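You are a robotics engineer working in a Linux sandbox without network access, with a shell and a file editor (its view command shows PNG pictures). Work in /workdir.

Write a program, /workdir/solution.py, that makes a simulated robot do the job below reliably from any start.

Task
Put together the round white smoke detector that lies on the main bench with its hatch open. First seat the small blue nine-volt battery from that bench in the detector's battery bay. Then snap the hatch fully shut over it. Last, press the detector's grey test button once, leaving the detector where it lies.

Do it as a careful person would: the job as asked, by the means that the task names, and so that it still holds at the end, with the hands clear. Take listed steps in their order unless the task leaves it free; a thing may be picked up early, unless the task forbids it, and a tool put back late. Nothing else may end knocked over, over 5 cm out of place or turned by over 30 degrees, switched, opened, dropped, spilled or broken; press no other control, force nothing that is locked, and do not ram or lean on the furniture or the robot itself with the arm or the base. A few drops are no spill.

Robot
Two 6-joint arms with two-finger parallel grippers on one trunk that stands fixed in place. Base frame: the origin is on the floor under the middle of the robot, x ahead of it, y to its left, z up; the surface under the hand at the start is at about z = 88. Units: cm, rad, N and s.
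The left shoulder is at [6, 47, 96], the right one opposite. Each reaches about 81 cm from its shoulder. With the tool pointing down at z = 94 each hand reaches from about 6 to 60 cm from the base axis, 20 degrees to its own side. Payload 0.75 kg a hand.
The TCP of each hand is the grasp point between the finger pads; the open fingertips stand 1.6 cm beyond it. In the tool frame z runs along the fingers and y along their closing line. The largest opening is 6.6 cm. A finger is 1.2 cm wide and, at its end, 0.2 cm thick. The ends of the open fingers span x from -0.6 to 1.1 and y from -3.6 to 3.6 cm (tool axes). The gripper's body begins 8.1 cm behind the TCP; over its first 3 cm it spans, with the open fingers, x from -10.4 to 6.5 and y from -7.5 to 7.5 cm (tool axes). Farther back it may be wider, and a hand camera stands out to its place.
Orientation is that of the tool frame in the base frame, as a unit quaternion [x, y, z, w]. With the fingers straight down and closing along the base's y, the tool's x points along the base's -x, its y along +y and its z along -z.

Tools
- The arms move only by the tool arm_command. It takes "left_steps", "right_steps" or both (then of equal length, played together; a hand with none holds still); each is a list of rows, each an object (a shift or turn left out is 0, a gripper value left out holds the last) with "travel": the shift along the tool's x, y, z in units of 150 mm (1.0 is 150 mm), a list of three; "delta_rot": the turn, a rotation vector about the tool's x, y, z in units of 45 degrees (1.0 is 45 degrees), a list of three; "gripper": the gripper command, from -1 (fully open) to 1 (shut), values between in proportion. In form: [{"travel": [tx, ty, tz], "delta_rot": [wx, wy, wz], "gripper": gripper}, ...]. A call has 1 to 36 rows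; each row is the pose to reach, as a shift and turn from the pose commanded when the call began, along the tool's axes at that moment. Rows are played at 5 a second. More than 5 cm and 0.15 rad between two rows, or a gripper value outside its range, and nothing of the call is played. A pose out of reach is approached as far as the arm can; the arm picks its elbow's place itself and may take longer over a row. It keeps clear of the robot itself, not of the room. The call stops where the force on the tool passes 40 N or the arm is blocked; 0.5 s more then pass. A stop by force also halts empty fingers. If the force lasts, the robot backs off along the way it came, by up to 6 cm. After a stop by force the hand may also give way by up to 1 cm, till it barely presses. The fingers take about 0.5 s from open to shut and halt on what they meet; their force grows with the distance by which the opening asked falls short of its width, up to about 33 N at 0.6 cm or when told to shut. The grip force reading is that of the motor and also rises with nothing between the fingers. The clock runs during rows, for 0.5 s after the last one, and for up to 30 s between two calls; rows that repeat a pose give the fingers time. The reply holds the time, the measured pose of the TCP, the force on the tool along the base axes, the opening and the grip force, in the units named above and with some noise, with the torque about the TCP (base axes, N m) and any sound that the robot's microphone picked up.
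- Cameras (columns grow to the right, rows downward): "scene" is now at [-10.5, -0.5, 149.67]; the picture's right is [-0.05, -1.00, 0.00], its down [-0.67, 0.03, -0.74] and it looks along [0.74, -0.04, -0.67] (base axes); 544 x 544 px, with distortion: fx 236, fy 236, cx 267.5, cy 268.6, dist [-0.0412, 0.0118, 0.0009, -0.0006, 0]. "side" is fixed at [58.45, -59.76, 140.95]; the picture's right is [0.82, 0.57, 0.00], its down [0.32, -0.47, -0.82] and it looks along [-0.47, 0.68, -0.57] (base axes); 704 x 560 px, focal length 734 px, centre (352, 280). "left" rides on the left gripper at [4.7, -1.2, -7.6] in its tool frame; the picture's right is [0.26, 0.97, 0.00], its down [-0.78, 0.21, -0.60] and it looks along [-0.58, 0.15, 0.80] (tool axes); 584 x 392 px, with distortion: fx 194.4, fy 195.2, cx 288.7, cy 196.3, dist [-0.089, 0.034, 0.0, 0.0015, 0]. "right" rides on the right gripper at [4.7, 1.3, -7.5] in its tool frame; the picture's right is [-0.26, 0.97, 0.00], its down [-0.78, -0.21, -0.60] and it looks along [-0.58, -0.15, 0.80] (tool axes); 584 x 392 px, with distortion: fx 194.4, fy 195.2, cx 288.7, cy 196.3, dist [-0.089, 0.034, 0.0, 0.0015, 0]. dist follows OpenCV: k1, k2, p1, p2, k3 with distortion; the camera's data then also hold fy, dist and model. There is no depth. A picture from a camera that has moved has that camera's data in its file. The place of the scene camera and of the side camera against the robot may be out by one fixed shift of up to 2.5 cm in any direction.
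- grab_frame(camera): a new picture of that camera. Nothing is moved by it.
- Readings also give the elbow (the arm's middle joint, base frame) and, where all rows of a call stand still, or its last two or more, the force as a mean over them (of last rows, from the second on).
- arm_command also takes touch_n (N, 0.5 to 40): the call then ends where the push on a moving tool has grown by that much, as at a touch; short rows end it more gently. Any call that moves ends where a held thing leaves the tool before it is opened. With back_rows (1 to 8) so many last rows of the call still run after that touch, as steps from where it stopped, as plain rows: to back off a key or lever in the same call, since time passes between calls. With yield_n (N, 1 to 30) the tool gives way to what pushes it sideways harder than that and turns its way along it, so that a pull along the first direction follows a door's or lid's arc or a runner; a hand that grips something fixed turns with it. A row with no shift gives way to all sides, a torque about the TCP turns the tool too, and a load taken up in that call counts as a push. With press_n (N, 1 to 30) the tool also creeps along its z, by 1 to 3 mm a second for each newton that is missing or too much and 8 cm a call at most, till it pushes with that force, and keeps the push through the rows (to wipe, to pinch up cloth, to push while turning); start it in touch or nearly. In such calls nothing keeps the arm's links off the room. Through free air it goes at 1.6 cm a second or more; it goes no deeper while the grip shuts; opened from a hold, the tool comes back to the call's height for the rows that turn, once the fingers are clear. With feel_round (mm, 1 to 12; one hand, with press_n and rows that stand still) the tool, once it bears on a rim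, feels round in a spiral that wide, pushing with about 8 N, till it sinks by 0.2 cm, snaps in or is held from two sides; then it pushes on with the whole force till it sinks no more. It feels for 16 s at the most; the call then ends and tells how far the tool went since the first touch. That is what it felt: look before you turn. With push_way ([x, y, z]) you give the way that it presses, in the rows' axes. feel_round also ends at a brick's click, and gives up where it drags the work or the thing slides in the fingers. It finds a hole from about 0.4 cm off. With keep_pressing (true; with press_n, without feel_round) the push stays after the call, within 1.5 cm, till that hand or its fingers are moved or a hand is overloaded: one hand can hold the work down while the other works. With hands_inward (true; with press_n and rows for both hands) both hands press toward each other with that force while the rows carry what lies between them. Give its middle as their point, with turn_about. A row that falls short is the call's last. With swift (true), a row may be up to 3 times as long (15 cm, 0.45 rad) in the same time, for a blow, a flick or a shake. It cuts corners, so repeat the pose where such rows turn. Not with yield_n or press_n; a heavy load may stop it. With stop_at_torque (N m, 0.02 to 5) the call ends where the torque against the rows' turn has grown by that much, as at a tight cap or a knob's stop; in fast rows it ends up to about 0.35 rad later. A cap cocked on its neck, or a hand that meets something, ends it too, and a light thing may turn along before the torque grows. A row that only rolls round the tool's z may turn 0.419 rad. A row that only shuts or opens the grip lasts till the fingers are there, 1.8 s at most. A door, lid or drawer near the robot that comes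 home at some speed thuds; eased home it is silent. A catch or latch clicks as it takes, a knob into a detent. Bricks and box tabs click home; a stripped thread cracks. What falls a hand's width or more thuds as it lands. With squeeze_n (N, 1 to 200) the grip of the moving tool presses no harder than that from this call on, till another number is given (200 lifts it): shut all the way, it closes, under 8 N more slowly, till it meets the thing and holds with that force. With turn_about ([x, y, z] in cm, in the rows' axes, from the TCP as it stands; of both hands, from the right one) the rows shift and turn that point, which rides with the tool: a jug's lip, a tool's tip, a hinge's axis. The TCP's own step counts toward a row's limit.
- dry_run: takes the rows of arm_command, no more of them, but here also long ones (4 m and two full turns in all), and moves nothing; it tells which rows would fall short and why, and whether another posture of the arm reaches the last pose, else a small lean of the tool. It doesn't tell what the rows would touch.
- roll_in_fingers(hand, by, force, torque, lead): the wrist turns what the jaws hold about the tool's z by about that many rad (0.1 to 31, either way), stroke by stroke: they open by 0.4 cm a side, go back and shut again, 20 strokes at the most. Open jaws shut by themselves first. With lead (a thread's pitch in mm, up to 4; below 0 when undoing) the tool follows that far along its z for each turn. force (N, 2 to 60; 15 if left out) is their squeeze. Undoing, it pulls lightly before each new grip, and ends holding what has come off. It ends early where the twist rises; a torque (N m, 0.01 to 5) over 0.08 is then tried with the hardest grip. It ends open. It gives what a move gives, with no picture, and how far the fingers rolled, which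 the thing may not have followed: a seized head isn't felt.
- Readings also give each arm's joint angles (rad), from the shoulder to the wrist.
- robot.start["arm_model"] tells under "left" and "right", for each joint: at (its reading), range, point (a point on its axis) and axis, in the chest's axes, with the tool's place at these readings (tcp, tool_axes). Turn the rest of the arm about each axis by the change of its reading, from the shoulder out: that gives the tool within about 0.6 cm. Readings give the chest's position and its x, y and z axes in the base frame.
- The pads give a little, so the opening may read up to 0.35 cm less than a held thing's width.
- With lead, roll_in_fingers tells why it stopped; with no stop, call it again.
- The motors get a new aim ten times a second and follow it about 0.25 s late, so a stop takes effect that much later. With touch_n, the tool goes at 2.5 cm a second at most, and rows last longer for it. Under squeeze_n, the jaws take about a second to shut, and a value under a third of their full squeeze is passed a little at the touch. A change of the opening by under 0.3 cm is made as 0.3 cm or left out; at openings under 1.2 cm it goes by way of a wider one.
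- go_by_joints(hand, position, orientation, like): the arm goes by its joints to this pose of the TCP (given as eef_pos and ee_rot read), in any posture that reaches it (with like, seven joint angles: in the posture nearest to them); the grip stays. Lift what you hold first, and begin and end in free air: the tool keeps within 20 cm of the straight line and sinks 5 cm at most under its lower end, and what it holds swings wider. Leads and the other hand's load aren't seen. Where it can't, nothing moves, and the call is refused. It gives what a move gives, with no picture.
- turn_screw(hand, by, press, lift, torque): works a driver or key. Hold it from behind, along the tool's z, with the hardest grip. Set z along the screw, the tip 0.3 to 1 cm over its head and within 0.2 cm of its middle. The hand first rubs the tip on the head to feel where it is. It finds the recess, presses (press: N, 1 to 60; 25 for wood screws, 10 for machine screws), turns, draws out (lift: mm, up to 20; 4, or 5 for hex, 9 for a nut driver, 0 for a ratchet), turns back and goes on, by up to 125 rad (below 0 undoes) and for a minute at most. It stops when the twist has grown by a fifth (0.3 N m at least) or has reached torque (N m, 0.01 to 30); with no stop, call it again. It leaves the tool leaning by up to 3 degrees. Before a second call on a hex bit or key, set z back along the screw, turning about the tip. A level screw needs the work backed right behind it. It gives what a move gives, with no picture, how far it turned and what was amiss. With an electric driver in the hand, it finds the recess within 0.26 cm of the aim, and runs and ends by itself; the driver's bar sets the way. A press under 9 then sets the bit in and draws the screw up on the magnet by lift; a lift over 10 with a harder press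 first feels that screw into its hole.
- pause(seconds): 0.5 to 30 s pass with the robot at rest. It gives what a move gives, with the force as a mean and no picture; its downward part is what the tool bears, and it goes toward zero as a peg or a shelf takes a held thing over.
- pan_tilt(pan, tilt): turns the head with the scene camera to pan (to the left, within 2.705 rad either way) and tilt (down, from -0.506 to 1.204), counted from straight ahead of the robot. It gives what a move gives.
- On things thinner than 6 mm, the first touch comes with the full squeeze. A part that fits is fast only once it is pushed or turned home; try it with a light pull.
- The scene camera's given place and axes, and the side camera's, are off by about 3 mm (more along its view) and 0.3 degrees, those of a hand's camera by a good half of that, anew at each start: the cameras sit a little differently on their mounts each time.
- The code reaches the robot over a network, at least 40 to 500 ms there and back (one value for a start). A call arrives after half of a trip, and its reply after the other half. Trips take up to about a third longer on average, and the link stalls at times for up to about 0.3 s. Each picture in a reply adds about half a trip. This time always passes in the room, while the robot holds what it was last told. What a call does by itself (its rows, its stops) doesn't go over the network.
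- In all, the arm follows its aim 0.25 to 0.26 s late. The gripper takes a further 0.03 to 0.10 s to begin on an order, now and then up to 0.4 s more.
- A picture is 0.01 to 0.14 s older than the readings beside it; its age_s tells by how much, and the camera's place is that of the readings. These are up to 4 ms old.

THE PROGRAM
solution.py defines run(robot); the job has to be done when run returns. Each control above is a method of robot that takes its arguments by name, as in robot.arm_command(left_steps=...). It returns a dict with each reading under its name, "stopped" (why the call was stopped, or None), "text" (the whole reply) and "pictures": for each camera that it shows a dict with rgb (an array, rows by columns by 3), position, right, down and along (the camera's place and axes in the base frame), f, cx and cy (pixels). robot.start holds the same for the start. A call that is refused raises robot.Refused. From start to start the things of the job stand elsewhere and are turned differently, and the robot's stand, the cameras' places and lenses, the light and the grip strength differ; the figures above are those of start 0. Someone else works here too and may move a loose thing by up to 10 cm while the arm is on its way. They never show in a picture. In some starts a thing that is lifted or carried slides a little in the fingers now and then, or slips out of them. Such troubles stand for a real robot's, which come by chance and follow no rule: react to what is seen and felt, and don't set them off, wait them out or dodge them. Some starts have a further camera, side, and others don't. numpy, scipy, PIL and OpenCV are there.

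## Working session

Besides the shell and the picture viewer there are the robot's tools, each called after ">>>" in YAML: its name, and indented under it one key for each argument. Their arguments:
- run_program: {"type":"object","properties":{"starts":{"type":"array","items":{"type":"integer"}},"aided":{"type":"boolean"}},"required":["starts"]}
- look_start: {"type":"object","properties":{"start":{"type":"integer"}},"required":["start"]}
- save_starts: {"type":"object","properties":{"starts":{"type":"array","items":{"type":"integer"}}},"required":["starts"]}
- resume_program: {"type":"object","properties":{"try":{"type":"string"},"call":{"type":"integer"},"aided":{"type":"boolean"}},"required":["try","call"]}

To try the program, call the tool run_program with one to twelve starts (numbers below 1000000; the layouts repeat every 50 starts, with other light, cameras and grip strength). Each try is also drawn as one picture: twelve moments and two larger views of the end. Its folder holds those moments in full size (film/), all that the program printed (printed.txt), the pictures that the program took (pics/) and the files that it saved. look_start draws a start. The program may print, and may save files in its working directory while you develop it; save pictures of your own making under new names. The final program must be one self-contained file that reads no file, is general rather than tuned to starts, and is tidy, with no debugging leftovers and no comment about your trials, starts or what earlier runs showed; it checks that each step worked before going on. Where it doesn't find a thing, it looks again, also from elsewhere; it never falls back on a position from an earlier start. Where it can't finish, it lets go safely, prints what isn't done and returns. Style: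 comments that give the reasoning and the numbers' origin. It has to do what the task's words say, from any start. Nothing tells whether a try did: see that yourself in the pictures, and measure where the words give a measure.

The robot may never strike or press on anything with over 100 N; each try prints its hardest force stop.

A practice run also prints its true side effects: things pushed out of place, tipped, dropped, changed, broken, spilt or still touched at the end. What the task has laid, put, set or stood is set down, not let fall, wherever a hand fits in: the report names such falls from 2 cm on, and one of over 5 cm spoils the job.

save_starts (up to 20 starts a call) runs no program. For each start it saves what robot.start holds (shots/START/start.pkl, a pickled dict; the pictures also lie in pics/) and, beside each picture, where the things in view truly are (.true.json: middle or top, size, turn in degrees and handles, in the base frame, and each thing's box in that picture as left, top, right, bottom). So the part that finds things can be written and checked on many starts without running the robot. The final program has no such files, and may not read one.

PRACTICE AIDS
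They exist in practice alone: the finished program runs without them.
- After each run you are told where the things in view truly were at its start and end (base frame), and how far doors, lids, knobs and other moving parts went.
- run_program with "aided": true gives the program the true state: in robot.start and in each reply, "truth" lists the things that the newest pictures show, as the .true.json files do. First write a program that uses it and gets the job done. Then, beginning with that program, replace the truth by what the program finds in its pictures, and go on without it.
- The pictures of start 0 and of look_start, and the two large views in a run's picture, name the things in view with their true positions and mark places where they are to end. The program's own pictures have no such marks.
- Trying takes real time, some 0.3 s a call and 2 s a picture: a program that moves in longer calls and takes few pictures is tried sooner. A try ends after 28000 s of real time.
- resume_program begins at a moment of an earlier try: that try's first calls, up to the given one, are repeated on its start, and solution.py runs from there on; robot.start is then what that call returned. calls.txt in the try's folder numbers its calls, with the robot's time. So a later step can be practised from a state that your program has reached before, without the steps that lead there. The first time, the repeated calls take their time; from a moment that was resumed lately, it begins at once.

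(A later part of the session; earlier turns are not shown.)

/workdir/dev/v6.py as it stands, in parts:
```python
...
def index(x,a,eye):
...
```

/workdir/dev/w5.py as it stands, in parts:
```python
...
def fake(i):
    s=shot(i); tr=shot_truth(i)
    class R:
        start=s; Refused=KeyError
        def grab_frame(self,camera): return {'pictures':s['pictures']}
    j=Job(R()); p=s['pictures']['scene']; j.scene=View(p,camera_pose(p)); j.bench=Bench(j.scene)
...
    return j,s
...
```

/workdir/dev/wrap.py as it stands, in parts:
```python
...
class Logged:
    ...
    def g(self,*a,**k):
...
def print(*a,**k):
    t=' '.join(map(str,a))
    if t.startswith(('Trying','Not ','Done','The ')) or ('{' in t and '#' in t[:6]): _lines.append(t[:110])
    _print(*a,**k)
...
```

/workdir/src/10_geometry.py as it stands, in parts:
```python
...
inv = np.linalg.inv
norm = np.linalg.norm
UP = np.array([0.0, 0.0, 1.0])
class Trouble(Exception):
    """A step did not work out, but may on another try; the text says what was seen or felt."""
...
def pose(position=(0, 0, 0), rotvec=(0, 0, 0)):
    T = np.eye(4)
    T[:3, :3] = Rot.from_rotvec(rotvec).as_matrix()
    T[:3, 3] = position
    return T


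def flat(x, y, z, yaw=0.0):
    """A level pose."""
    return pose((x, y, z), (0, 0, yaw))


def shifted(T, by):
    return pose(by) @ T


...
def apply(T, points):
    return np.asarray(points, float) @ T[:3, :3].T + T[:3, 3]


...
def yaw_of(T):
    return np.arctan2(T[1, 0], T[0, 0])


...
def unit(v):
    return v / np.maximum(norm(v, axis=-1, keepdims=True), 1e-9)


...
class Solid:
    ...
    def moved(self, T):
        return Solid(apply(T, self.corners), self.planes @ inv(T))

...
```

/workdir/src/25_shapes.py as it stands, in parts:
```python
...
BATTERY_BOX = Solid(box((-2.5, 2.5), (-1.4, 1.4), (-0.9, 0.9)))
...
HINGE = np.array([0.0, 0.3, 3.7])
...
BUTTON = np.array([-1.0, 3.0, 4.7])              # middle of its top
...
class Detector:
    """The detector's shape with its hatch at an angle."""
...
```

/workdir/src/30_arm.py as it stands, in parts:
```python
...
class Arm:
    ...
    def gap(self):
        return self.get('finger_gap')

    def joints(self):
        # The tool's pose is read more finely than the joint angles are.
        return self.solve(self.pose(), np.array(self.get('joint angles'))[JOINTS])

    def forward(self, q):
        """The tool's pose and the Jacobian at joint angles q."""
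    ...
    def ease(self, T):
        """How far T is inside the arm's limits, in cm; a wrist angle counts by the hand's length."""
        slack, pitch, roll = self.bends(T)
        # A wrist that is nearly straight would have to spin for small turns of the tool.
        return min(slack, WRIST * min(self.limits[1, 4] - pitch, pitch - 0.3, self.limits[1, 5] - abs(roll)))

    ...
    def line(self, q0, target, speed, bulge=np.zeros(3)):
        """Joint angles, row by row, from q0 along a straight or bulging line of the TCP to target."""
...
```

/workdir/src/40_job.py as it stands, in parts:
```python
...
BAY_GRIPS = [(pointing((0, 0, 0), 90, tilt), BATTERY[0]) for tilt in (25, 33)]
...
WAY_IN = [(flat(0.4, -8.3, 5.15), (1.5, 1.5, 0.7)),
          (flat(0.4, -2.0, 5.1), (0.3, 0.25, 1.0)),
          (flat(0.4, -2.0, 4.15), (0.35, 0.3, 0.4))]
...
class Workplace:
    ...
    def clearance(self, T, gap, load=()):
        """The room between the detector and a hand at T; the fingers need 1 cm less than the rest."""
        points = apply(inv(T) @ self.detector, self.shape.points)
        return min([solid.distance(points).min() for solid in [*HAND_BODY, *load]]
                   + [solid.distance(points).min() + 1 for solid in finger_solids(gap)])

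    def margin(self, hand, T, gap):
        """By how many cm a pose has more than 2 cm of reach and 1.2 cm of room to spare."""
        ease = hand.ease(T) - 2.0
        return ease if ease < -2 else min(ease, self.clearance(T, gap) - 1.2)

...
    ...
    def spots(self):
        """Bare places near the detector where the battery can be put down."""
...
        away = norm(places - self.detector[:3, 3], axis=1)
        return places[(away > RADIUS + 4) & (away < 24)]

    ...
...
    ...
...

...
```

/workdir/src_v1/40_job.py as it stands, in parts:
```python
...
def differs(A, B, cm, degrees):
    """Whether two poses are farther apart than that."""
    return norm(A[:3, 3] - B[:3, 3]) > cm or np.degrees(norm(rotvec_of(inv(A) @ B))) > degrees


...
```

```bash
        self.away = list(self.hands)              # the hands that are not parked
        self.hand = None                          # the one at work
        self.shape = Detector(HATCH_OPEN)
        self.detector = self.battery = None       # their poses
        self.held = None                          # the battery in the tool's frame, while it is gripped
        self.scene = self.bench = None            # the head's picture, and the bare wood in it
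        self.offset = np.zeros(3)                 # from where the head sees a thing to where a hand does

    def level(self):
        """The bench's height."""
        return BENCH if self.detector is None else self.detector[2, 3]

    def clearance(self, T, gap, load=()):
        """The room between the detector and a hand at T; the fingers need 1 cm less than the rest."""
        points = apply(inv(T) @ self.detector, self.shape.points)
        return min([solid.distance(points).min() for solid in [*HAND_BODY, *load]]
                   + [solid.distance(points).min() + 1 for solid in finger_solids(gap)])

    def margin(self, hand, T, gap):
        """By how many cm a pose has more than 2 cm of reach and 1.2 cm of room to spare."""
        ease = hand.ease(T) - 2.0
        return ease if ease < -2 else min(ease, self.clearance(T, gap) - 1.2)

    def go(self, *targets, speed, gap=None):
        """A move that should meet nothing."""
        stopped = self.hand.move(*targets, speed=speed, gap=gap)
        if stopped:
            raise Trouble(f'the {self.hand.name} hand was stopped: {stopped}')

    def raised(self, T):
        """T, with the fingertips over the top of everything."""
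        return self.hand.within_reach(shifted(T, max(self.level() + CLEAR - apply(T, TIP)[2], 0) * UP))

    def fly(self, target, gap=OPEN):
        """Take the empty hand up, and over to a pose or the place above it."""
        here = self.hand.pose()
        if differs(here, self.raised(here), 1, 180):
            self.go(self.raised(here), speed=15)
        self.go(self.raised(target), speed=20, gap=gap)

    def park(self):
        """Draw the hands back to their own sides, out of the head's view of the bench."""
        while self.away:
            self.hand = self.away[-1]
            self.fly(pointing((24, 0.7 * self.hand.shoulder[1], BENCH + 18), 180))
            self.away.pop()
        self.hand = None

    def nearest_first(self, place):
        return sorted(self.hands, key=lambda hand: norm(place - hand.shoulder))

    def survey(self, pan, tilt):
        self.park()
        self.link.call('pan_tilt', pan=pan, tilt=tilt)
        picture = self.link.picture('scene')
        self.scene = View(picture, camera_pose(picture))
        self.bench = Bench(self.scene)

    def pictures(self, hand, place, count):
        """Pictures of a place by this hand, each from another side."""
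        eyes = []
        for T in hand.vantages(place, self.level() + CLEAR):
            eye = (T @ hand.mount)[:3, 3]
            if len(eyes) < count and all(norm(eye - other) > 8 for other in eyes):
                eyes.append(eye)
                if hand is not self.hand:
                    self.park()
                    self.hand, self.away = hand, [hand]
                self.fly(T)
                yield hand.picture()

    def inspect_detector(self, hand, place):
        """Put this hand to work by having it find the detector at a place."""
        for picture in self.pictures(hand, place + 3 * UP, 2):
            for shape in (self.shape, Detector(0 if self.shape.angle > 45 else HATCH_OPEN)):
                found = find_detector(hand.view(picture), shape)
                if found is not None:
                    self.shape, self.detector = shape, hand.level_by(found)
                    return True
        return False

    def locate_detector(self, hand):
        """Look where it last was, with this hand; else where the head sees it; else all over."""
        if hand and self.detector is not None and self.inspect_detector(hand, self.detector[:3, 3]):
            return
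        for head in HEAD_POSES:
            self.survey(*head)
            # The hand on the battery's side is needed first, so it may as well look first.
            patches = spot_batteries(self.scene, BENCH + 1)
            for disc in spot_discs(self.scene)[:2]:
                place = np.r_[disc[:2, 3], BENCH]
                for hand in self.nearest_first((patches + [disc])[0][:3, 3]):
                    if self.inspect_detector(hand, place):
                        # The head's camera is out by 2.5 cm at most, and the arm by about 1 cm.
                        if norm(self.detector[:3, 3] - place) < 4.5:
                            self.offset = self.detector[:3, 3] - place
                        return
        if not any(self.inspect_detector(self.nearest_first(place)[0], place) for place in SWEEP):
            raise Impasse('no smoke detector was found')

    def battery_places(self):
        """Where to look for the battery, the likeliest place first."""
        if self.battery is None:
            yield from (T[:3, 3] + self.offset for T in spot_batteries(self.scene, BENCH + 1)[:2])
        else:
            yield self.battery[:3, 3]
        for head in HEAD_POSES:
            self.survey(*head)
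            yield from (T[:3, 3] + self.offset for T in spot_batteries(self.scene, BENCH + 1)[:2])
        yield apply(self.detector, SEAT[:3, 3])
        yield from SWEEP

    def locate_battery(self):
        for place in self.battery_places():
            place = np.r_[place[:2], self.level() + 1]
            able = [hand for hand in self.nearest_first(place) if hand.vantages(place, self.level() + CLEAR)]
            if not able:
                continue
            if self.hand not in able:
                self.locate_detector(able[0])
            for picture in self.pictures(self.hand, place, 2):
                self.see_detector(picture)
                view = self.hand.view(picture).behind(self.shape.solids, self.detector)
                found = find_battery(view, self.level() + 1.5)
                if found is not None:
                    self.battery = found
                    return
        raise Impasse('no battery was found')

    def see_detector(self, picture):
        """Bring the detector's pose up to date, if it's near and enough of it shows."""
        # From farther off, the error of the arm's reading would outweigh what the picture tells.
        if norm(self.hand.pose()[:2, 3] - self.detector[:2, 3]) > 16:
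            return False
        view = self.hand.view(picture)
        if self.battery is not None and self.shape.angle > 45:
            view = view.behind([BATTERY_BOX], self.battery)
        found = follow_detector(view, self.shape, self.detector)
        if found is not None:
            self.detector = self.hand.level_by(found)
        return found is not None

    def look(self, *guesses):
        """See the battery again, and say whether the detector was seen with it."""
        picture = self.hand.picture()
        both = self.see_detector(picture)
        view = self.hand.view(picture).behind(self.shape.solids, self.detector)
        if self.held is None:
            found = follow_battery(view, [self.detector @ guess for guess in guesses] or [self.battery], 2.5)
        else:
            found = follow_battery(view, [self.hand.pose() @ self.held], 0.9)
        if found is None:
            raise Trouble('the battery is not in sight')
        if self.held is not None:
            self.held = inv(self.hand.pose()) @ found
        self.battery = found
        return both


class Job(Workplace):
    def __init__(self, robot):
        super().__init__(robot)
        self.misses = []                          # grips that have failed

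    def persist(self, step, tries):
        """Do a step. After a trouble let go, find the detector afresh and begin the step again."""
        self.link.clicks = 0
        for attempt in range(1, tries + 1):
            try:
                if attempt > 1 or self.hand is None:
                    self.locate_detector(self.hand)
                return step()
            except Trouble as trouble:
                if attempt == tries:
                    raise Impasse(trouble) from trouble
                print(f'Trying again: {trouble}.')
                self.let_go()

    def let_go(self):
        """Put the battery down if it is held, and get the fingers clear."""
        with contextlib.suppress(Trouble):
            if self.held is not None:
                self.carry(levelled(self.battery, max(self.battery[2, 3], self.level() + RIM + 1.5)), speed=4)
                here, tool = self.battery[:3, 3], inv(self.held)
                goals = [flat(*place, yaw_of(self.battery)) for place in self.spots()]
                self.set_down(max(goals, default=self.battery, key=lambda goal: min(
                    self.margin(self.hand, goal @ tool, OPEN), 1) - 0.05 * norm(goal[:3, 3] - here)))
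        with contextlib.suppress(Trouble):
            if self.held is not None:
                self.release(OPEN)
            if self.hand:
                self.hand.lift(3)

    # ----- Planning the battery's moves -----

    def lying(self):
        """The battery's pose, levelled unless it clearly leans: a small lean is an error of sight."""
        return levelled(self.battery, self.battery[2, 3]) if lean_of(self.battery) < 10 else self.battery

    def best_way_in(self, battery):
        """The margin, hand and grip that best take the battery from this pose into the bay."""
        options = []
        for hand, (grip, width) in itertools.product(self.hands, BAY_GRIPS):
            margin = min(hand.ease(self.detector @ goal @ grip) for goal, _ in WAY_IN[:2]) - 2.0
            if margin > -2:
                margin = min(margin, self.margin(hand, battery @ grip, OPEN), 2.0)
            options.append((margin - self.doubt(hand, grip), hand, (grip, width)))
        return max(options, key=lambda option: option[0])

    def doubt(self, hand, grip):
        """The extra margin wanted for a hand that hasn't seen the things yet, or a grip that has failed."""
        return 0.7 * (hand is not self.hand) + sum(hand is h and grip is g for h, g in self.misses)

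    def spots(self):
        """Bare places near the detector where the battery can be put down."""
        places = self.bench.spots(room=5.0) + self.offset
        places[:, 2] = self.level() + BATTERY[2] / 2
        away = norm(places - self.detector[:3, 3], axis=1)
        return places[(away > RADIUS + 4) & (away < 24)]

    def plan(self):
        """The hand, grip and goal of the next move; the goal None is the bay.

        Where no hand can take the battery straight there, one first lays it where, and
        turned so that, one can.
        """
        battery = self.lying()
        margin, hand, grip = self.best_way_in(battery)
        if margin > 0:
            return hand, grip, None
        options = [(margin, hand, grip, None)]
        goals = [flat(*place, yaw) for place in self.spots() for yaw in np.radians(np.arange(0, 360, 20))]
        goals = [(self.best_way_in(goal), goal) for goal in goals]
        for hand, (grip, width) in itertools.product(self.hands, BENCH_GRIPS):
            start = battery @ grip
            first = min(self.margin(hand, start, opening(width)), 2.0) - self.doubt(hand, grip)
            for (onward, next_hand, (next_grip, _)), goal in goals:
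                if min(first, onward) > max(margin + 0.7, -1.5):
                    least = min(first, onward, self.margin(hand, goal @ grip, opening(width)))
                    # Of equally safe moves take the short one, with little rolling of the wrists.
                    rolls = (hand.bends(goal @ grip)[2] - hand.bends(start)[2],
                             next_hand.bends(self.detector @ next_grip)[2] - next_hand.bends(goal @ next_grip)[2])
                    way = norm(goal[:3, 3] - battery[:3, 3]) + 2 * norm(goal[:3, 3] - self.detector[:3, 3])
                    effort = 0.01 * way + 0.1 * np.abs(rolls).sum() + 0.05 * width + 0.01 * (180 - lean_of(grip))
                    options.append((least + 1.5 - effort, hand, (grip, width), goal))
        score, hand, grip, goal = max(options, key=lambda option: option[0])
        if score < -1.5:
            raise Trouble('no hand can get at the battery and on to the bay')
        return hand, grip, goal

    def route(self, target, speed):
        """A joint path for the loaded hand. It keeps low, lest a slip be a long fall."""
        hand, start, load = self.hand, self.hand.joints(), [BATTERY_BOX.moved(self.held)]
        if not differs(hand.pose(), target, 9, 25):
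            return [start] + hand.line(start, target, speed)
        aside = unit(((hand.pose() + target) / 2 - self.detector)[:3, 3] * (1, 1, 0))
        for bulge in (0 * UP, 2.5 * aside, 5 * aside, 4 * aside + 2 * UP, 5 * UP, 11 * UP):
            path = [start] + hand.line(start, target, speed, bulge)
            room = [self.clearance(hand.forward(q)[0], hand.gap(), load) for q in path]
            if min(room) >= min(1.5, room[0] - 0.3, room[-1] - 0.3):
                break
        return path

    # ----- Working with the fingertips; places and turns are in the detector's frame -----

    def stance(self, tips, tilts):
        """Have a hand ready that can take its fingertips to all these places; returns its turn."""
        options = []
        for hand, yaw, tilt, roll in itertools.product(self.hands, (90, 270), tilts, (0, 12, -12, 24, -24, 34, -34)):
            turn = pointing((0, 0, 0), yaw, tilt if yaw == 90 else -tilt, roll)
            poses = [self.at(tip, turn) for tip in tips]
            ease = min(hand.ease(T) for T in poses)
            if ease > 0.7 and all(solid.distance(apply(inv(T) @ self.detector, self.shape.points)).min() > 1
                                  for T in poses for solid in HAND_BODY):
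                # Best is upright, with the camera on the far side, and without a change of hands.
                drawbacks = abs(roll) + abs(tilt - tilts[0]) + 30 * (yaw != 90) + 30 * (hand is not self.hand)
                options.append((12 * min(ease, 3) - drawbacks, hand, turn))
        if not options:
            raise Trouble('no hand can reach the detector')
        _, hand, turn = max(options, key=lambda option: option[0])
        if hand is not self.hand and not self.inspect_detector(hand, self.detector[:3, 3]):
            raise Trouble('the detector is not where it was')
        return turn

    def at(self, tip, turn):
        return self.detector @ pose(tip) @ turn

    def hover(self, tip, turn, gap):
        """Bring the fingertips over the detector: straight if that is a short move, else from above."""
        if differs(self.hand.pose(), self.at(tip, turn), 9, 40):
            self.fly(self.at(tip, turn), gap)
        self.go(self.at(tip, turn), speed=8, gap=gap)

    def push(self, tip, turn, forces, over=2.0):
        """Press straight down on a place with the shut fingers, and come up again."""
        self.hover(tip + over * UP, turn, gap=0)
        self.hand.press(self.at(tip, turn), forces)
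        self.hand.move(self.at(tip + over * UP, turn), speed=5)

    # ----- Step 1: the battery -----

    def seat_battery(self):
        self.locate_battery()
        for _ in range(7):
            if self.in_bay():
                return self.push_home()
            hand, grip, goal = self.plan()
            if hand is not self.hand:
                self.locate_detector(hand)
                continue
            self.pick(*grip)
            if goal is None:
                self.insert()
            else:
                self.set_down(goal)
        raise Trouble('the battery is still not in the bay')

    def pick(self, grip, width):
        """Come down on the battery in stages, with a look at each, and lift it."""
        hand, gap = self.hand, opening(width)
        target = self.lying() @ grip
        self.fly(target, gap)
        for height, speed, leeway in ((3.0, 12, 3.0), (0.0, 5, 1.5), (None, 3, 1.2)):
            self.look()
            before, target = target, self.lying() @ grip
            if differs(before, target, leeway, 20) or self.margin(hand, target, gap) < -1.5:
                raise Trouble('the battery is not where it was')
            # Within 0.25 cm, the closing fingers centre it by themselves.
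            if height is not None or differs(hand.pose(), target, 0.25, 6):
                self.go(shifted(target, (height or 0) * UP), speed=speed)
        hand.grip(0)
        if abs(hand.gap() - width) > 0.45:
            self.misses.append((hand, grip))
            shut_to = hand.gap()
            hand.grip(gap)
            raise Trouble(f'the fingers shut to {shut_to:.1f} cm, not on {width} cm')
        self.held = inv(hand.pose()) @ self.battery
        self.carry(shifted(self.battery, 2.5 * UP), speed=6)

    def carry(self, goal, speed):
        """Take the held battery to a pose; see that it is still held, and how."""
        hand, width, target = self.hand, self.hand.gap(), goal @ inv(self.held)
        if hand.ease(target) < 0:
            raise Trouble('the hand cannot reach on with the battery as it is held')
        stopped = hand.follow(self.route(target, speed))
        self.battery = hand.pose() @ self.held
        if hand.gap() < width - 0.8:
            self.held = None
            raise Trouble('the battery has slipped from the fingers')
        if stopped:
            raise Trouble(f'the {hand.name} hand was stopped: {stopped}')
        return self.look()

    def release(self, gap):
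        self.battery, self.held = self.hand.pose() @ self.held, None
        self.hand.grip(gap)

    def set_down(self, goal):
        self.carry(shifted(goal, 2.5 * UP), speed=10)
        # Aim a little into the bench; the soft arm makes that a push of a few newtons.
        self.hand.move(shifted(goal, -0.3 * UP) @ inv(self.held), speed=3)
        self.release(opening(self.hand.gap()))
        self.hand.lift(3)
        self.look()

    def insert(self):
        """Steer the battery into the bay's mouth by pictures that show both, and let it go there."""
        stage = 0
        for _ in range(10):
            goal, leeway = WAY_IN[stage]
            if self.clearance(self.detector @ WAY_IN[-1][0] @ inv(self.held), self.hand.gap()) < 0.6:
                raise Trouble('the battery has turned too far in the fingers')
            both = self.carry(self.detector @ goal, speed=4 if stage else 10)
            off = inv(self.detector @ goal) @ self.battery
            # The bay is 0.4 cm wider than the battery; a turn takes up room at its ends.
            fits = np.abs(off[:3, 3]) + (0, abs(yaw_of(off)) * BATTERY[0] / 2, 0) < leeway
            if both and fits.all():
                stage += 1
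            elif not both or (stage == 2 and not fits[:2].all()):
                stage -= 1
            if stage < 0:
                raise Trouble('the detector is not where it was')
            if stage == len(WAY_IN):
                self.release(self.hand.gap() + 0.6)
                self.hand.lift(2.5)
                return self.look_into_bay()
        raise Trouble('the battery would not line up with the bay')

    def look_into_bay(self):
        # From in front of the bay, the label doesn't glare.
        tip = (0, -6.5, 6.5)
        self.hover(tip, self.stance([tip], (22, 30)), OPEN)
        if not self.look(ON_SPRINGS, SEAT):
            raise Trouble('the detector is not where it was')

    def in_bay(self):
        """Whether the battery lies between the bay's walls, with its studs towards the springs."""
        at = inv(self.detector @ SEAT) @ self.battery
        return abs(at[0, 3] - 0.3) < 1 and abs(at[1, 3]) < 0.5 and at[2, 3] < 1.7 and at[0, 0] > 0.7

    def push_home(self):
        """Press the battery's high end down past the springs, harder each time, till it lies flat."""
        # The fingers lean, so they keep towards the far wall; the high end stands 2 cm over this.
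        tip = np.array([1.3, -1.8, SEAT[2, 3] + BATTERY[2] / 2])
        for force in (6, 14, 24, 34):
            self.push(tip, self.stance([tip + 3 * UP, tip], (22, 30)), [force], over=3.0)
            self.look_into_bay()
            if not self.in_bay():
                raise Trouble('the battery has left the bay')
            at = inv(self.detector @ SEAT) @ self.battery
            if at[2, 3] < 0.35 and lean_of(at) < 9:
                return
        raise Trouble('the battery would not go down past the springs')

    # ----- Step 2: the hatch -----

    def shut_hatch(self):
        if self.shape.angle > 45:
            self.sweep_hatch()
        angle = self.see_hatch()
        # On the plate the fingers can't slide off; should that not do, the tab has more leverage.
        for tip in np.array([(0, -4.4, 3.7), (0, -5.9, 3.95)]):
            if angle < 45 and not self.link.clicks:
                self.push(tip, self.stance([tip + 2 * UP, tip], (10, 0, 20)), (8, 15, 22, 30, 38), over=2.5)
                angle = self.see_hatch()
        # Resting on its catch, it stands under 4 degrees open, too little to see; the click tells.
        if angle > 12 or not self.link.clicks:
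            raise Trouble('the hatch has not clicked shut')

    def sweep_hatch(self):
        """Hook the shut fingers behind the hatch and draw it forward, till it falls on its catch."""
        # The arc is inside the plate's 5.5 cm; the way there passes 1.5 cm over and behind the tab.
        arc = [(HINGE[1] - 4.5 * np.cos(a), HINGE[2] + 4.5 * np.sin(a)) for a in np.radians(range(120, 15, -15))]
        tips = [(0, y, z) for y, z in [(-2, 12.0), (4.2, 12.0), (4.2, 7.6), *arc]]
        turn = self.stance(tips, (0, 10))
        self.hover(tips[0], turn, gap=0)
        self.go(*[self.at(tip, turn) for tip in tips[1:]], speed=5)
        self.shape = Detector(0)

    def see_hatch(self):
        """The hatch's angle, seen from above."""
        tip = (0, -2, 9)
        self.hover(tip, self.stance([tip], (20, 10, 30)), OPEN)
        picture = self.hand.picture()
        if not self.see_detector(picture):
            raise Trouble('the detector does not look as it should with its hatch down')
        return hatch_angle(self.hand.view(picture), self.detector)

    # ----- Step 3: the button -----

    def press_button(self):
        if self.link.clicks:
            return
        turn = self.stance([BUTTON + 2 * UP, BUTTON], (15, 25, 5))
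        self.hover(BUTTON + 2 * UP, turn, gap=0)
        if not self.see_detector(self.hand.picture()):
            raise Trouble('the detector is not where it was')
        # One press: the push only ever grows, till the button clicks, and is not repeated.
        self.push(BUTTON, turn, (4, 8, 14, 22, 32))
        if not self.link.clicks:
            raise Impasse('the test button was pushed but did not click')


def run(robot):
    job = Job(robot)
    steps = [('seating the battery', job.seat_battery, 8),
             ('shutting the hatch', job.shut_hatch, 3),
             ('pressing the test button', job.press_button, 3)]
    try:
        while steps:
            job.persist(*steps[0][1:])
            steps.pop(0)
        print('Done: the battery is seated, the hatch is shut and the test button has been pressed.')
    except Impasse as impasse:
        print(f'Not done: {", ".join(name for name, *_ in steps)}; {impasse}.')
        job.let_go()
    with contextlib.suppress(Trouble):
        job.park()
EOF
cat > dev/w5.py <<'EOF'
exec(open('/workdir/dev/lib.py').read())
def fake(i):
    s=shot(i); tr=shot_truth(i)
    class R:
        start=s; Refused=KeyError
        def grab_frame(self,camera): return {'pictures':s['pictures']}
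    j=Job(R()); p=s['pictures']['scene']; j.scene=View(p,camera_pose(p)); j.bench=Bench(j.scene)
    j.detector=det_truth(tr); j.offset=j.detector[:3,3]-np.r_[spot_discs(j.scene)[0][:2,3],88]; j.battery=bat_truth(tr); j.hand=j.hands[1]
    return j,s
def gname(g): 
    T=g[0]; return 'y%4.0f t%3.0f w%.1f'%(np.degrees(yaw_of(T)),np.degrees(np.arcsin(T[2,0])),g[1])
def bulge(j,h,g,a,b):
    T=a@g[0]; j.hand=h; j.held=inv(g[0]); q=h.solve(T,np.r_[h.zero[:5],h.bends(T)[2]])
    h.pose=lambda:T; h.joints=lambda:q; h.gap=lambda:round(g[1],2)
    P=j.route(b@g[0],10); X=np.array([h.forward(q)[0][:3,3] for q in P]); load=[BATTERY_BOX.moved(j.held)]
    room=min(j.clearance(h.forward(q)[0],h.gap(),load) for q in P)
    S=np.linspace(0,1,len(P))[:,None]; d=X-(X[0]+S*(X[-1]-X[0])); del h.pose,h.joints,h.gap; j.held=None
    return 'b%s r%.1f'%(d[len(d)//2].round(0).astype(int),room)
if __name__=='__main__':
  for i in range(40):
    j,s=fake(i); t=time.time()
    try:
        h,g,goal=j.plan()
    except Trouble as e: print(i,e,len(j.spots())); continue
    print(i,'%.0fs'%(time.time()-t),j.detector[:2,3].astype(int),j.battery[:2,3].astype(int),'%4.0f'%np.degrees(yaw_of(j.battery)),'|',h.name[0],gname(g),'m%.1f'%j.margin(h,j.battery@g[0],opening(g[1])),end=' ')
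    up=lambda T: shifted(T,2.5*UP)
    if goal is not None:
        m,h2,g2=j.best_way_in(goal)
        print(bulge(j,h,g,up(j.battery),up(goal)),'->',(goal[:2,3]-j.detector[:2,3]).round().astype(int),'%4.0f'%np.degrees(yaw_of(goal)),h2.name[0],gname(g2),'%.1f'%m,bulge(j,h2,g2,up(goal),j.detector@WAY_IN[0][0]))
    else: print(bulge(j,h,g,up(j.battery),j.detector@WAY_IN[0][0]))
EOF
OMP_NUM_THREADS=1 python3 dev/w5.py
```

```text
0 0s [40  0] [ 29 -27] -115 | r y  90 t 25 w4.8 m10.9 b[0 0 0] r2.0
1 0s [45  0] [ 40 -30]   88 | r y  90 t 33 w4.8 m7.3 b[0 0 5] r1.5
2 0s [40  0] [ 46 -29]   50 | r y  90 t 25 w4.8 m8.0 b[ 0  0 11] r1.6
3 0s [40  5] [ 41 -18]    9 | r y  90 t 33 w4.8 m10.7 b[ 0  0 11] r1.6
4 0s [35  5] [ 36 -20]  -95 | r y  90 t 33 w4.8 m7.2 b[0 0 5] r1.6
5 1s [40 10] [44 -1]   18 | r y  90 t 27 w4.8 m2.0 b[ 0 -2  0] r2.8 -> [ -6 -12] -100 l y  90 t 25 w4.8 1.3 b[-2 -1  0] r1.9
6 3s [40 15] [ 29 -13]  -63 | r y 180 t  0 w2.6 m8.6 b[0 0 0] r4.2 -> [ -6 -16]  -80 l y  90 t 25 w4.8 1.3 b[-2 -2  0] r2.0
7 2s [45  5] [ 46 -12]   93 | r y 180 t  0 w2.6 m1.5 b[0 0 0] r1.9 -> [-10  -9] -140 l y  90 t 33 w4.8 1.3 b[-2 -1  0] r2.0
8 0s [40  0] [ 29 -15]  -53 | r y  90 t 25 w4.8 m3.0 b[0 0 0] r2.0
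9 2s [45  5] [ 36 -14]   29 | r y 180 t  0 w2.6 m3.6 b[0 0 0] r2.9 -> [-10  -7]  -80 l y  90 t 25 w4.8 1.3 b[0 0 0] r2.0
10 0s [40  0] [ 38 -11] -110 | r y  90 t 25 w4.8 m0.5 b[-4 -4  0] r1.9
11 1s [35 10] [43 -9]   99 | r y 180 t  0 w2.6 m3.4 b[0 0 0] r1.9 -> [ -9 -11] -140 l y  90 t 25 w4.8 1.3 b[-2 -1  0] r2.0
12 0s [35  0] [ 38 -22]   38 | r y  90 t 25 w4.8 m6.9 b[ 0  0 11] r1.6
13 0s [40  0] [ 43 -23]  177 | r y  90 t 25 w4.8 m2.5 b[0 0 5] r1.6
14 2s [40 10] [ 34 -13] -110 | r y 180 t  0 w2.6 m3.5 b[0 0 0] r2.3 -> [-10  -8] -100 l y  90 t 25 w4.8 1.3 b[0 0 0] r1.6
15 0s [40  0] [ 29 -12]  -53 | r y  90 t 25 w4.8 m3.6 b[0 0 0] r2.0
16 1s [45  5] [32 -5] -174 | l y -90 t-14 w4.8 m2.5 b[-2  0  0] r1.7 -> [-7  9] -120 l y  90 t 25 w4.8 1.3 b[-2  1  0] r2.0
17 2s [40 15] [ 41 -15]  -32 | r y 180 t  0 w2.6 m8.7 b[0 0 0] r3.7 -> [ -5 -16]  -80 l y  90 t 25 w4.8 1.3 b[-2 -2  0] r2.0
18 0s [40  5] [ 35 -15]  -18 | r y  90 t 33 w4.8 m2.1 b[-3 -4  0] r1.7
19 2s [40 10] [36 -7]   77 | r y 180 t  0 w2.6 m1.9 b[0 0 0] r2.6 -> [-8 -8]  -60 l y  90 t 25 w4.8 1.3 b[0 0 0] r1.6
20 0s [35  0] [ 37 -18]   51 | r y  90 t 25 w4.8 m4.7 b[ 0  0 11] r1.7
21 0s [35  5] [ 32 -15]   -4 | r y  90 t 33 w4.8 m4.9 b[ 0  0 11] r1.7
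22 1s [45 10] [ 44 -12]   91 | r y   0 t  0 w2.6 m5.5 b[0 0 0] r3.5 -> [ -5 -17] -120 l y  90 t 33 w4.8 1.3 b[-2 -2  0] r2.0
23 2s [35 10] [ 36 -11]   12 | r y 180 t  0 w2.6 m7.0 b[0 0 0] r3.0 -> [-8 -8]  -60 l y  90 t 25 w4.8 1.3 b[0 0 0] r1.6
24 0s [40  5] [ 36 -10]   -4 | r y  90 t 33 w4.8 m5.4 b[-3 -4  0] r1.8
25 0s [35  5] [ 42 -23] -110 | r y  90 t 33 w4.8 m8.5 b[0 0 5] r1.5
26 1s [45 10] [49 -7]  -28 | r y -90 t-14 w4.8 m2.4 b[0 0 0] r2.2 -> [ -5 -11]  -80 l y  90 t 33 w4.8 1.3 b[-2 -2  0] r2.0
27 0s [40 10] [ 34 -14] -137 | l y  90 t 33 w4.8 m1.1 b[-1 -2  0] r1.9
28 2s [35  5] [ 39 -10]  164 | r y  90 t-14 w4.8 m2.8 b[0 0 0] r3.9 -> [ -3 -15] -100 r y  90 t 33 w4.8 2.0 b[-3 -4  0] r2.0
29 0s [40  5] [ 33 -21] -110 | r y  90 t 33 w4.8 m11.4 b[-1 -2  0] r2.0
30 0s [45  0] [ 51 -10]  -26 | r y  90 t 33 w4.8 m1.8 b[ 0  0 11] r1.5
31 0s [35  5] [ 36 -25] -125 | r y  90 t 33 w4.8 m8.3 b[0 0 5] r1.5
32 0s [35  5] [ 26 -15]   63 | r y  90 t 33 w4.8 m7.4 b[-3 -4  0] r2.0
33 0s [45  5] [42 -8] -123 | l y  90 t 33 w4.8 m0.9 b[-4 -3  0] r2.0
34 2s [45 10] [ 37 -20] -132 | r y   0 t  0 w2.6 m8.7 b[0 0 0] r4.3 -> [ -8 -15] -120 l y  90 t 25 w4.8 1.3 b[-2 -2  0] r2.0
35 0s [45  0] [ 43 -24]  -96 | r y  90 t 33 w4.8 m5.4 b[-1 -2  0] r1.5
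36 2s [40 15] [ 33 -14]  -88 | r y 180 t  0 w2.6 m11.0 b[0 0 0] r3.7 -> [ -5 -16]  -80 l y  90 t 25 w4.8 1.3 b[-2 -2  0] r2.0
37 0s [40  5] [ 27 -17] -169 | r y  90 t 33 w4.8 m2.3 b[0 0 0] r1.9
38 1s [35 10] [ 41 -15]  -19 | r y 180 t  0 w2.6 m8.0 b[0 0 0] r3.2 -> [ -4 -15]  -80 l y  90 t 33 w4.8 1.3 b[-2 -2  0] r2.0
39 0s [45  0] [ 49 -23]   63 | r y  90 t 25 w4.8 m2.3 b[ 0  0 11] r1.6
```

```bash
cd /workdir && python3 - <<'EOF'
f='src/40_job.py'
a=open(f).read(); i=a.index('    def route('); j=a.index('    # ----- Working with the fingertips')
a=a[:i]+'''    def skirt(self, start, targets, speed, heights=(0,)):
        """A joint path for the loaded hand that swerves round the detector, or None if there is none."""
        hand, path, load = self.hand, [start], [BATTERY_BOX.moved(self.held)]
        for target in targets:
            aside = unit(((hand.forward(path[-1])[0] + target) / 2 - self.detector)[:3, 3] * (1, 1, 0))
            for height, swerve in itertools.product(heights, (0, 2.5, 5)):
                leg = hand.line(path[-1], target, speed, height * UP + swerve * aside)
                room = [self.clearance(hand.forward(q)[0], hand.gap(), load) for q in path[-1:] + leg]
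                if min(room) >= min(1.5, room[0] - 0.3, room[-1] - 0.3):
                    path += leg
                    break
            else:
                return None
        return path

    def route(self, target, speed):
        """A joint path for the loaded hand. It keeps low if it can, lest a slip be a long fall."""
        hand, here, start = self.hand, self.hand.pose(), self.hand.joints()
        if not differs(here, target, 9, 25):
            return [start] + hand.line(start, target, speed)
        # If turning on the way would swing the hand into the hatch, it turns at a place with room.
        places = [here[:3, 3]] + [np.r_[place[:2], here[2, 3]] for place in self.spots()]
        places.sort(key=lambda place: norm(place - here[:3, 3]) + norm(place - target[:3, 3]))
        stops = ([shifted(T, place - T[:3, 3]) for T in (here, target)] for place in places)
        stops = (pair for pair in stops if all(self.margin(hand, T, hand.gap()) > -1 for T in pair))
        for stop in itertools.chain([[]], itertools.islice(stops, 12)):
            path = self.skirt(start, stop + [target], speed)
            if path:
                return path
        path = self.skirt(start, [target], speed, heights=(2, 5, 11))
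        if not path:
            raise Trouble('there is no way past the detector')
        return path

'''+a[j:]
open(f,'w').write(a)
f='dev/w5.py'
a=open(f).read()
a=a.replace("""'b%s r%.1f'%(d[len(d)//2].round(0).astype(int),room)""","""'n%d z%.1f-%.1f r%.1f x%.0f'%(len(P),min(apply(h.forward(q)[0]@inv(g[0]),BATTERY_BOX.corners)[:,2].min() for q in P)-88,X[:,2].max()-X[0,2],room,X[:,0].min()-j.detector[0,3])""")
open(f,'w').write(a)
EOF
time OMP_NUM_THREADS=1 python3 dev/w5.py
cat > dev/w6.py <<'EOF'
exec(open('/workdir/dev/w5.py').read().split("if __name__")[0])
j,s=fake(0)
j.inspect_detector=lambda h,p:(setattr(j,'hand',h),True)[1]
arc = [(HINGE[1] - 4.5 * np.cos(a), HINGE[2] + 4.5 * np.sin(a)) for a in np.radians(range(120, 15, -15))]
tips = [(0, y, z) for y, z in [(-2, 12.0), (4.2, 12.0), (4.2, 7.6), *arc]]
tip = np.array([1.3, -1.8, 2.9]); h1=np.array((0, -4.4, 3.7))
tasks=[(105,[(0,-6.5,6.5)],(22,30)),(105,[tip+3*UP,tip],(22,30)),(105,tips,(0,10)),(0,[(0,-2,9)],(20,10,30)),(0,[h1+2*UP,h1],(10,0,20)),(0,[BUTTON+2*UP,BUTTON],(15,25,5))]
for x in (35,40,45,48):
  for y in (-5,0,5,10,15):
    for h in j.hands:
        j.detector=flat(x,y,88,-np.pi/2); j.hand=h
        if max(h.ease(j.detector@WAY_IN[1][0]@g) for g,_ in BAY_GRIPS)<1.5: continue
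        out=[]
        for ang,tp,tl in tasks:
            j.shape=Detector(ang)
            try:
                t=j.stance(tp,tl); e=Rot.from_matrix((inv(pose(rotvec=(np.pi,0,0)))@inv(flat(0,0,0,yaw_of(t)))@t)[:3,:3]).as_euler('YXZ',degrees=True)
                out.append('%s%4.0f%3.0f%4.0f e%.0f'%(j.hand.name[0],np.degrees(yaw_of(t)),e[0],e[1],min(j.hand.ease(j.at(p,t)) for p in tp)))
            except Trouble: out.append('NONE')
        print(x,y,h.name[0],'|'.join(out))
EOF
OMP_NUM_THREADS=1 python3 dev/w6.py
```

```text
0 0s [40  0] [ 29 -27] -115 | r y  90 t 25 w4.8 m10.9 n15 z2.4-1.8 r2.0 x-12
1 0s [45  0] [ 40 -30]   88 | r y  90 t 33 w4.8 m7.3 n59 z1.4-1.9 r1.6 x-9
2 0s [40  0] [ 46 -29]   50 | r y  90 t 25 w4.8 m8.0 n64 z1.3-1.8 r2.0 x-10
3 0s [40  5] [ 41 -18]    9 | r y  90 t 33 w4.8 m10.7 n65 z0.8-1.9 r2.0 x-9
4 0s [35  5] [ 36 -20]  -95 | r y  90 t 33 w4.8 m7.2 n20 z2.4-1.8 r1.6 x-10
5 1s [40 10] [44 -1]   18 | r y  90 t 27 w4.8 m2.0 n44 z1.1-0.1 r2.8 x-7 -> [ -6 -12] -100 l y  90 t 25 w4.8 1.3 n10 z2.4-1.8 r1.9 x-10
6 3s [40 15] [ 29 -13]  -63 | r y 180 t  0 w2.6 m8.6 n8 z2.4-0.1 r4.2 x-10 -> [ -6 -16]  -80 l y  90 t 25 w4.8 1.3 n12 z2.4-1.8 r2.0 x-10
7 2s [45  5] [ 46 -12]   93 | r y 180 t  0 w2.6 m1.5 n20 z2.4-0.1 r1.9 x-10 -> [-10  -9] -140 l y  90 t 33 w4.8 1.3 n17 z2.5-1.8 r2.0 x-13
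8 0s [40  0] [ 29 -15]  -53 | r y  90 t 25 w4.8 m3.0 n14 z2.4-1.8 r2.0 x-11
9 2s [45  5] [ 36 -14]   29 | r y 180 t  0 w2.6 m3.6 n21 z2.4-0.0 r2.9 x-10 -> [-10  -7]  -80 l y  90 t 25 w4.8 1.3 n5 z2.4-1.8 r2.0 x-11
10 0s [40  0] [ 38 -11] -110 | r y  90 t 25 w4.8 m0.5 n13 z2.4-1.8 r1.9 x-11
11 1s [35 10] [43 -9]   99 | r y 180 t  0 w2.6 m3.4 n19 z2.4-0.1 r1.9 x-9 -> [ -9 -11] -140 l y  90 t 25 w4.8 1.3 n15 z2.4-1.8 r2.0 x-12
12 0s [35  0] [ 38 -22]   38 | r y  90 t 25 w4.8 m6.9 n60 z1.3-1.9 r2.0 x-10
13 0s [40  0] [ 43 -23]  177 | r y  90 t 25 w4.8 m2.5 n39 z2.2-1.8 r0.7 x-9
14 1s [40 10] [ 34 -13] -110 | r y 180 t  0 w2.6 m3.5 n10 z2.4-0.0 r2.3 x-10 -> [-10  -8] -100 l y  90 t 25 w4.8 1.3 n5 z2.4-1.8 r1.6 x-11
15 0s [40  0] [ 29 -12]  -53 | r y  90 t 25 w4.8 m3.6 n13 z2.4-1.8 r2.0 x-11
16 1s [45  5] [32 -5] -174 | l y -90 t-14 w4.8 m2.5 n14 z2.4-0.1 r1.7 x-14 -> [-7  9] -120 l y  90 t 25 w4.8 1.3 n14 z2.4-1.8 r2.0 x-11
17 3s [40 15] [ 41 -15]  -32 | r y 180 t  0 w2.6 m8.7 n13 z2.4-0.1 r3.7 x-5 -> [ -5 -16]  -80 l y  90 t 25 w4.8 1.3 n12 z2.4-1.8 r2.0 x-10
18 0s [40  5] [ 35 -15]  -18 | r y  90 t 33 w4.8 m2.1 n51 z1.2-1.8 r1.7 x-11
19 2s [40 10] [36 -7]   77 | r y 180 t  0 w2.6 m1.9 n24 z2.4-0.0 r2.6 x-8 -> [-8 -8]  -60 l y  90 t 25 w4.8 1.3 n8 z2.4-1.8 r1.6 x-9
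20 0s [35  0] [ 37 -18]   51 | r y  90 t 25 w4.8 m4.7 n57 z1.3-1.8 r2.0 x-10
21 0s [35  5] [ 32 -15]   -4 | r y  90 t 33 w4.8 m4.9 n64 z0.7-1.8 r2.0 x-10
22 2s [45 10] [ 44 -12]   91 | r y   0 t  0 w2.6 m5.5 n23 z2.4-0.1 r3.5 x-4 -> [ -5 -17] -120 l y  90 t 33 w4.8 1.3 n12 z2.4-1.8 r2.0 x-10
23 2s [35 10] [ 36 -11]   12 | r y 180 t  0 w2.6 m7.0 n17 z2.4-0.1 r3.0 x-8 -> [-8 -8]  -60 l y  90 t 25 w4.8 1.3 n8 z2.4-1.8 r1.6 x-9
24 0s [40  5] [ 36 -10]   -4 | r y  90 t 33 w4.8 m5.4 n49 z1.3-1.8 r1.8 x-11
25 0s [35  5] [ 42 -23] -110 | r y  90 t 33 w4.8 m8.5 n28 z2.4-1.8 r1.6 x-9
26 1s [45 10] [49 -7]  -28 | r y -90 t-14 w4.8 m2.4 n17 z2.3-0.1 r2.2 x-6 -> [ -5 -11]  -80 l y  90 t 33 w4.8 1.3 n10 z2.4-1.8 r2.0 x-11
27 0s [40 10] [ 34 -14] -137 | l y  90 t 33 w4.8 m1.1 n17 z2.4-1.9 r1.9 x-10
28 3s [35  5] [ 39 -10]  164 | r y  90 t-14 w4.8 m2.8 n19 z2.3-0.0 r3.9 x-3 -> [ -3 -15] -100 r y  90 t 33 w4.8 2.0 n14 z2.4-1.8 r2.0 x-11
29 0s [40  5] [ 33 -21] -110 | r y  90 t 33 w4.8 m11.4 n17 z2.4-1.9 r2.0 x-10
30 0s [45  0] [ 51 -10]  -26 | r y  90 t 33 w4.8 m1.8 n66 z0.5-1.9 r1.8 x-10
31 0s [35  5] [ 36 -25] -125 | r y  90 t 33 w4.8 m8.3 n27 z2.4-1.9 r1.7 x-10
32 0s [35  5] [ 26 -15]   63 | r y  90 t 33 w4.8 m7.4 n41 z1.8-1.8 r2.0 x-12
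33 0s [45  5] [42 -8] -123 | l y  90 t 33 w4.8 m0.9 n14 z2.4-1.9 r2.0 x-11
34 2s [45 10] [ 37 -20] -132 | r y   0 t  0 w2.6 m8.7 n9 z2.4-0.1 r4.3 x-8 -> [ -8 -15] -120 l y  90 t 25 w4.8 1.3 n11 z2.4-1.8 r2.0 x-11
35 0s [45  0] [ 43 -24]  -96 | r y  90 t 33 w4.8 m5.4 n16 z2.4-1.8 r1.5 x-9
36 2s [40 15] [ 33 -14]  -88 | r y 180 t  0 w2.6 m11.0 n8 z2.4-0.0 r3.7 x-6 -> [ -5 -16]  -80 l y  90 t 25 w4.8 1.3 n12 z2.4-1.8 r2.0 x-10
37 0s [40  5] [ 27 -17] -169 | r y  90 t 33 w4.8 m2.3 n20 z2.4-1.8 r1.9 x-13
38 2s [35 10] [ 41 -15]  -19 | r y 180 t  0 w2.6 m8.0 n16 z2.4-0.1 r3.2 x-4 -> [ -4 -15]  -80 l y  90 t 33 w4.8 1.3 n12 z2.4-1.8 r2.0 x-10
39 0s [45  0] [ 49 -23]   63 | r y  90 t 25 w4.8 m2.3 n60 z1.4-1.9 r1.8 x-9
35 -5 l l  90 22   0 e4|l  90 22 -12 e5|l  90  0 -34 e4|l  90 20 -12 e5|l  90 20   0 e3|l  90 15 -12 e4
35 -5 r r  90 22   0 e13|r  90 22   0 e12|r  90 10   0 e4|r  90 20   0 e10|r  90 10   0 e10|r  90 15   0 e7
35 0 l l  90 22   0 e8|l  90 22   0 e6|l  90 10 -12 e3|l  90 20   0 e6|l  90 10   0 e6|l  90 15   0 e4
35 0 r r  90 22   0 e8|r  90 22   0 e8|r  90 10  12 e3|r  90 20   0 e6|r  90 10   0 e6|r  90 15   0 e3
35 5 l l  90 22   0 e13|l  90 22   0 e10|l  90 10   0 e4|l  90 20   0 e10|l  90 10   0 e10|l  90 15   0 e8
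35 5 r r  90 22   0 e4|r  90 22   0 e4|r  90  0  34 e4|r  90 20  12 e5|r  90 20   0 e3|r  90 15  12 e2
35 10 l l  90 22   0 e16|l  90 22   0 e14|l  90  0   0 e5|l  90 20   0 e14|l  90 10   0 e14|l  90 15   0 e12
35 15 l l  90 22   0 e15|l  90 22   0 e13|l  90  0   0 e8|l  90 20   0 e17|l  90 10   0 e16|l  90 15   0 e15
40 -5 l l  90 30   0 e3|l  90 22 -12 e3|l  90 10 -34 e3|l  90 20 -12 e3|l  90 10 -12 e4|l  90 25 -12 e4
40 -5 r r  90 22   0 e11|r  90 22   0 e10|r  90 10  12 e4|r  90 20   0 e8|r  90 10   0 e8|r  90 15   0 e4
40 0 l l  90 22   0 e7|l  90 22   0 e4|l  90  0 -34 e5|l  90 20   0 e4|l  90 10   0 e4|l  90 25   0 e4
40 0 r r  90 22   0 e7|r  90 22   0 e6|r  90  0  34 e5|r  90 20   0 e4|r  90 10   0 e4|r  90 15  12 e4
40 5 l l  90 22   0 e11|l  90 22   0 e8|l  90 10 -12 e4|l  90 20   0 e8|l  90 10   0 e8|l  90 15   0 e6
40 5 r r  90 30   0 e3|r  90 30   0 e3|r  90 10  34 e3|r  90 20  12 e3|r  90 10  12 e4|r  90 15  24 e3
40 10 l l  90 22   0 e15|l  90 22   0 e12|l  90 10   0 e4|l  90 20   0 e11|l  90 10   0 e12|l  90 15   0 e9
40 15 l l  90 22   0 e15|l  90 22   0 e13|l  90  0   0 e5|l  90 20   0 e15|l  90 10   0 e15|l  90 15   0 e13
45 -5 r r  90 22   0 e9|r  90 22   0 e8|r  90  0  34 e4|r  90 20   0 e5|r  90 10   0 e5|r  90 25   0 e4
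45 0 l l  90 22   0 e5|l  90 30   0 e3|l  90 10 -34 e3|l  90 30   0 e3|l  90 20   0 e4|l  90 15 -12 e2
45 0 r r  90 22   0 e5|r  90 22   0 e4|r  90 10  34 e3|r  90 30   0 e3|r  90 20   0 e4|r  90 25  12 e3
45 5 l l  90 22   0 e9|l  90 22   0 e6|l  90  0 -34 e4|l  90 20   0 e5|l  90 10   0 e5|l  90 15   0 e3
45 10 l l  90 22   0 e13|l  90 22   0 e9|l  90 10 -12 e4|l  90 20   0 e9|l  90 10   0 e9|l  90 15   0 e6
45 15 l l  90 22   0 e15|l  90 22   0 e13|l  90 10   0 e4|l  90 20   0 e12|l  90 10   0 e12|l  90 15   0 e9
48 -5 r r  90 22   0 e7|r  90 22   0 e6|r  90 10  34 e4|r  90 20   0 e4|r  90 10   0 e4|r  90 15  12 e2
48 0 l l  90 22   0 e3|l  90 22 -12 e4|l  90 10 -34 e1|l  90 20 -12 e3|l  90 10 -12 e3|l  90 25 -12 e3
48 0 r r  90 22   0 e3|r  90 30   0 e4|r  90 10  34 e1|r  90 20  12 e3|r  90 10  12 e3|r  90 15  34 e4
48 5 l l  90 22   0 e7|l  90 22   0 e4|l  90 10 -34 e4|l  90 20   0 e3|l  90 10   0 e4|l  90 25   0 e3
48 10 l l  90 22   0 e11|l  90 22   0 e8|l  90  0 -34 e4|l  90 20   0 e7|l  90 10   0 e7|l  90 15   0 e4
48 15 l l  90 22   0 e15|l  90 22   0 e11|l  90 10 -12 e4|l  90 20   0 e10|l  90 10   0 e10|l  90 15   0 e7
real	0m40.200s
user	0m39.888s
sys	0m0.130s
```

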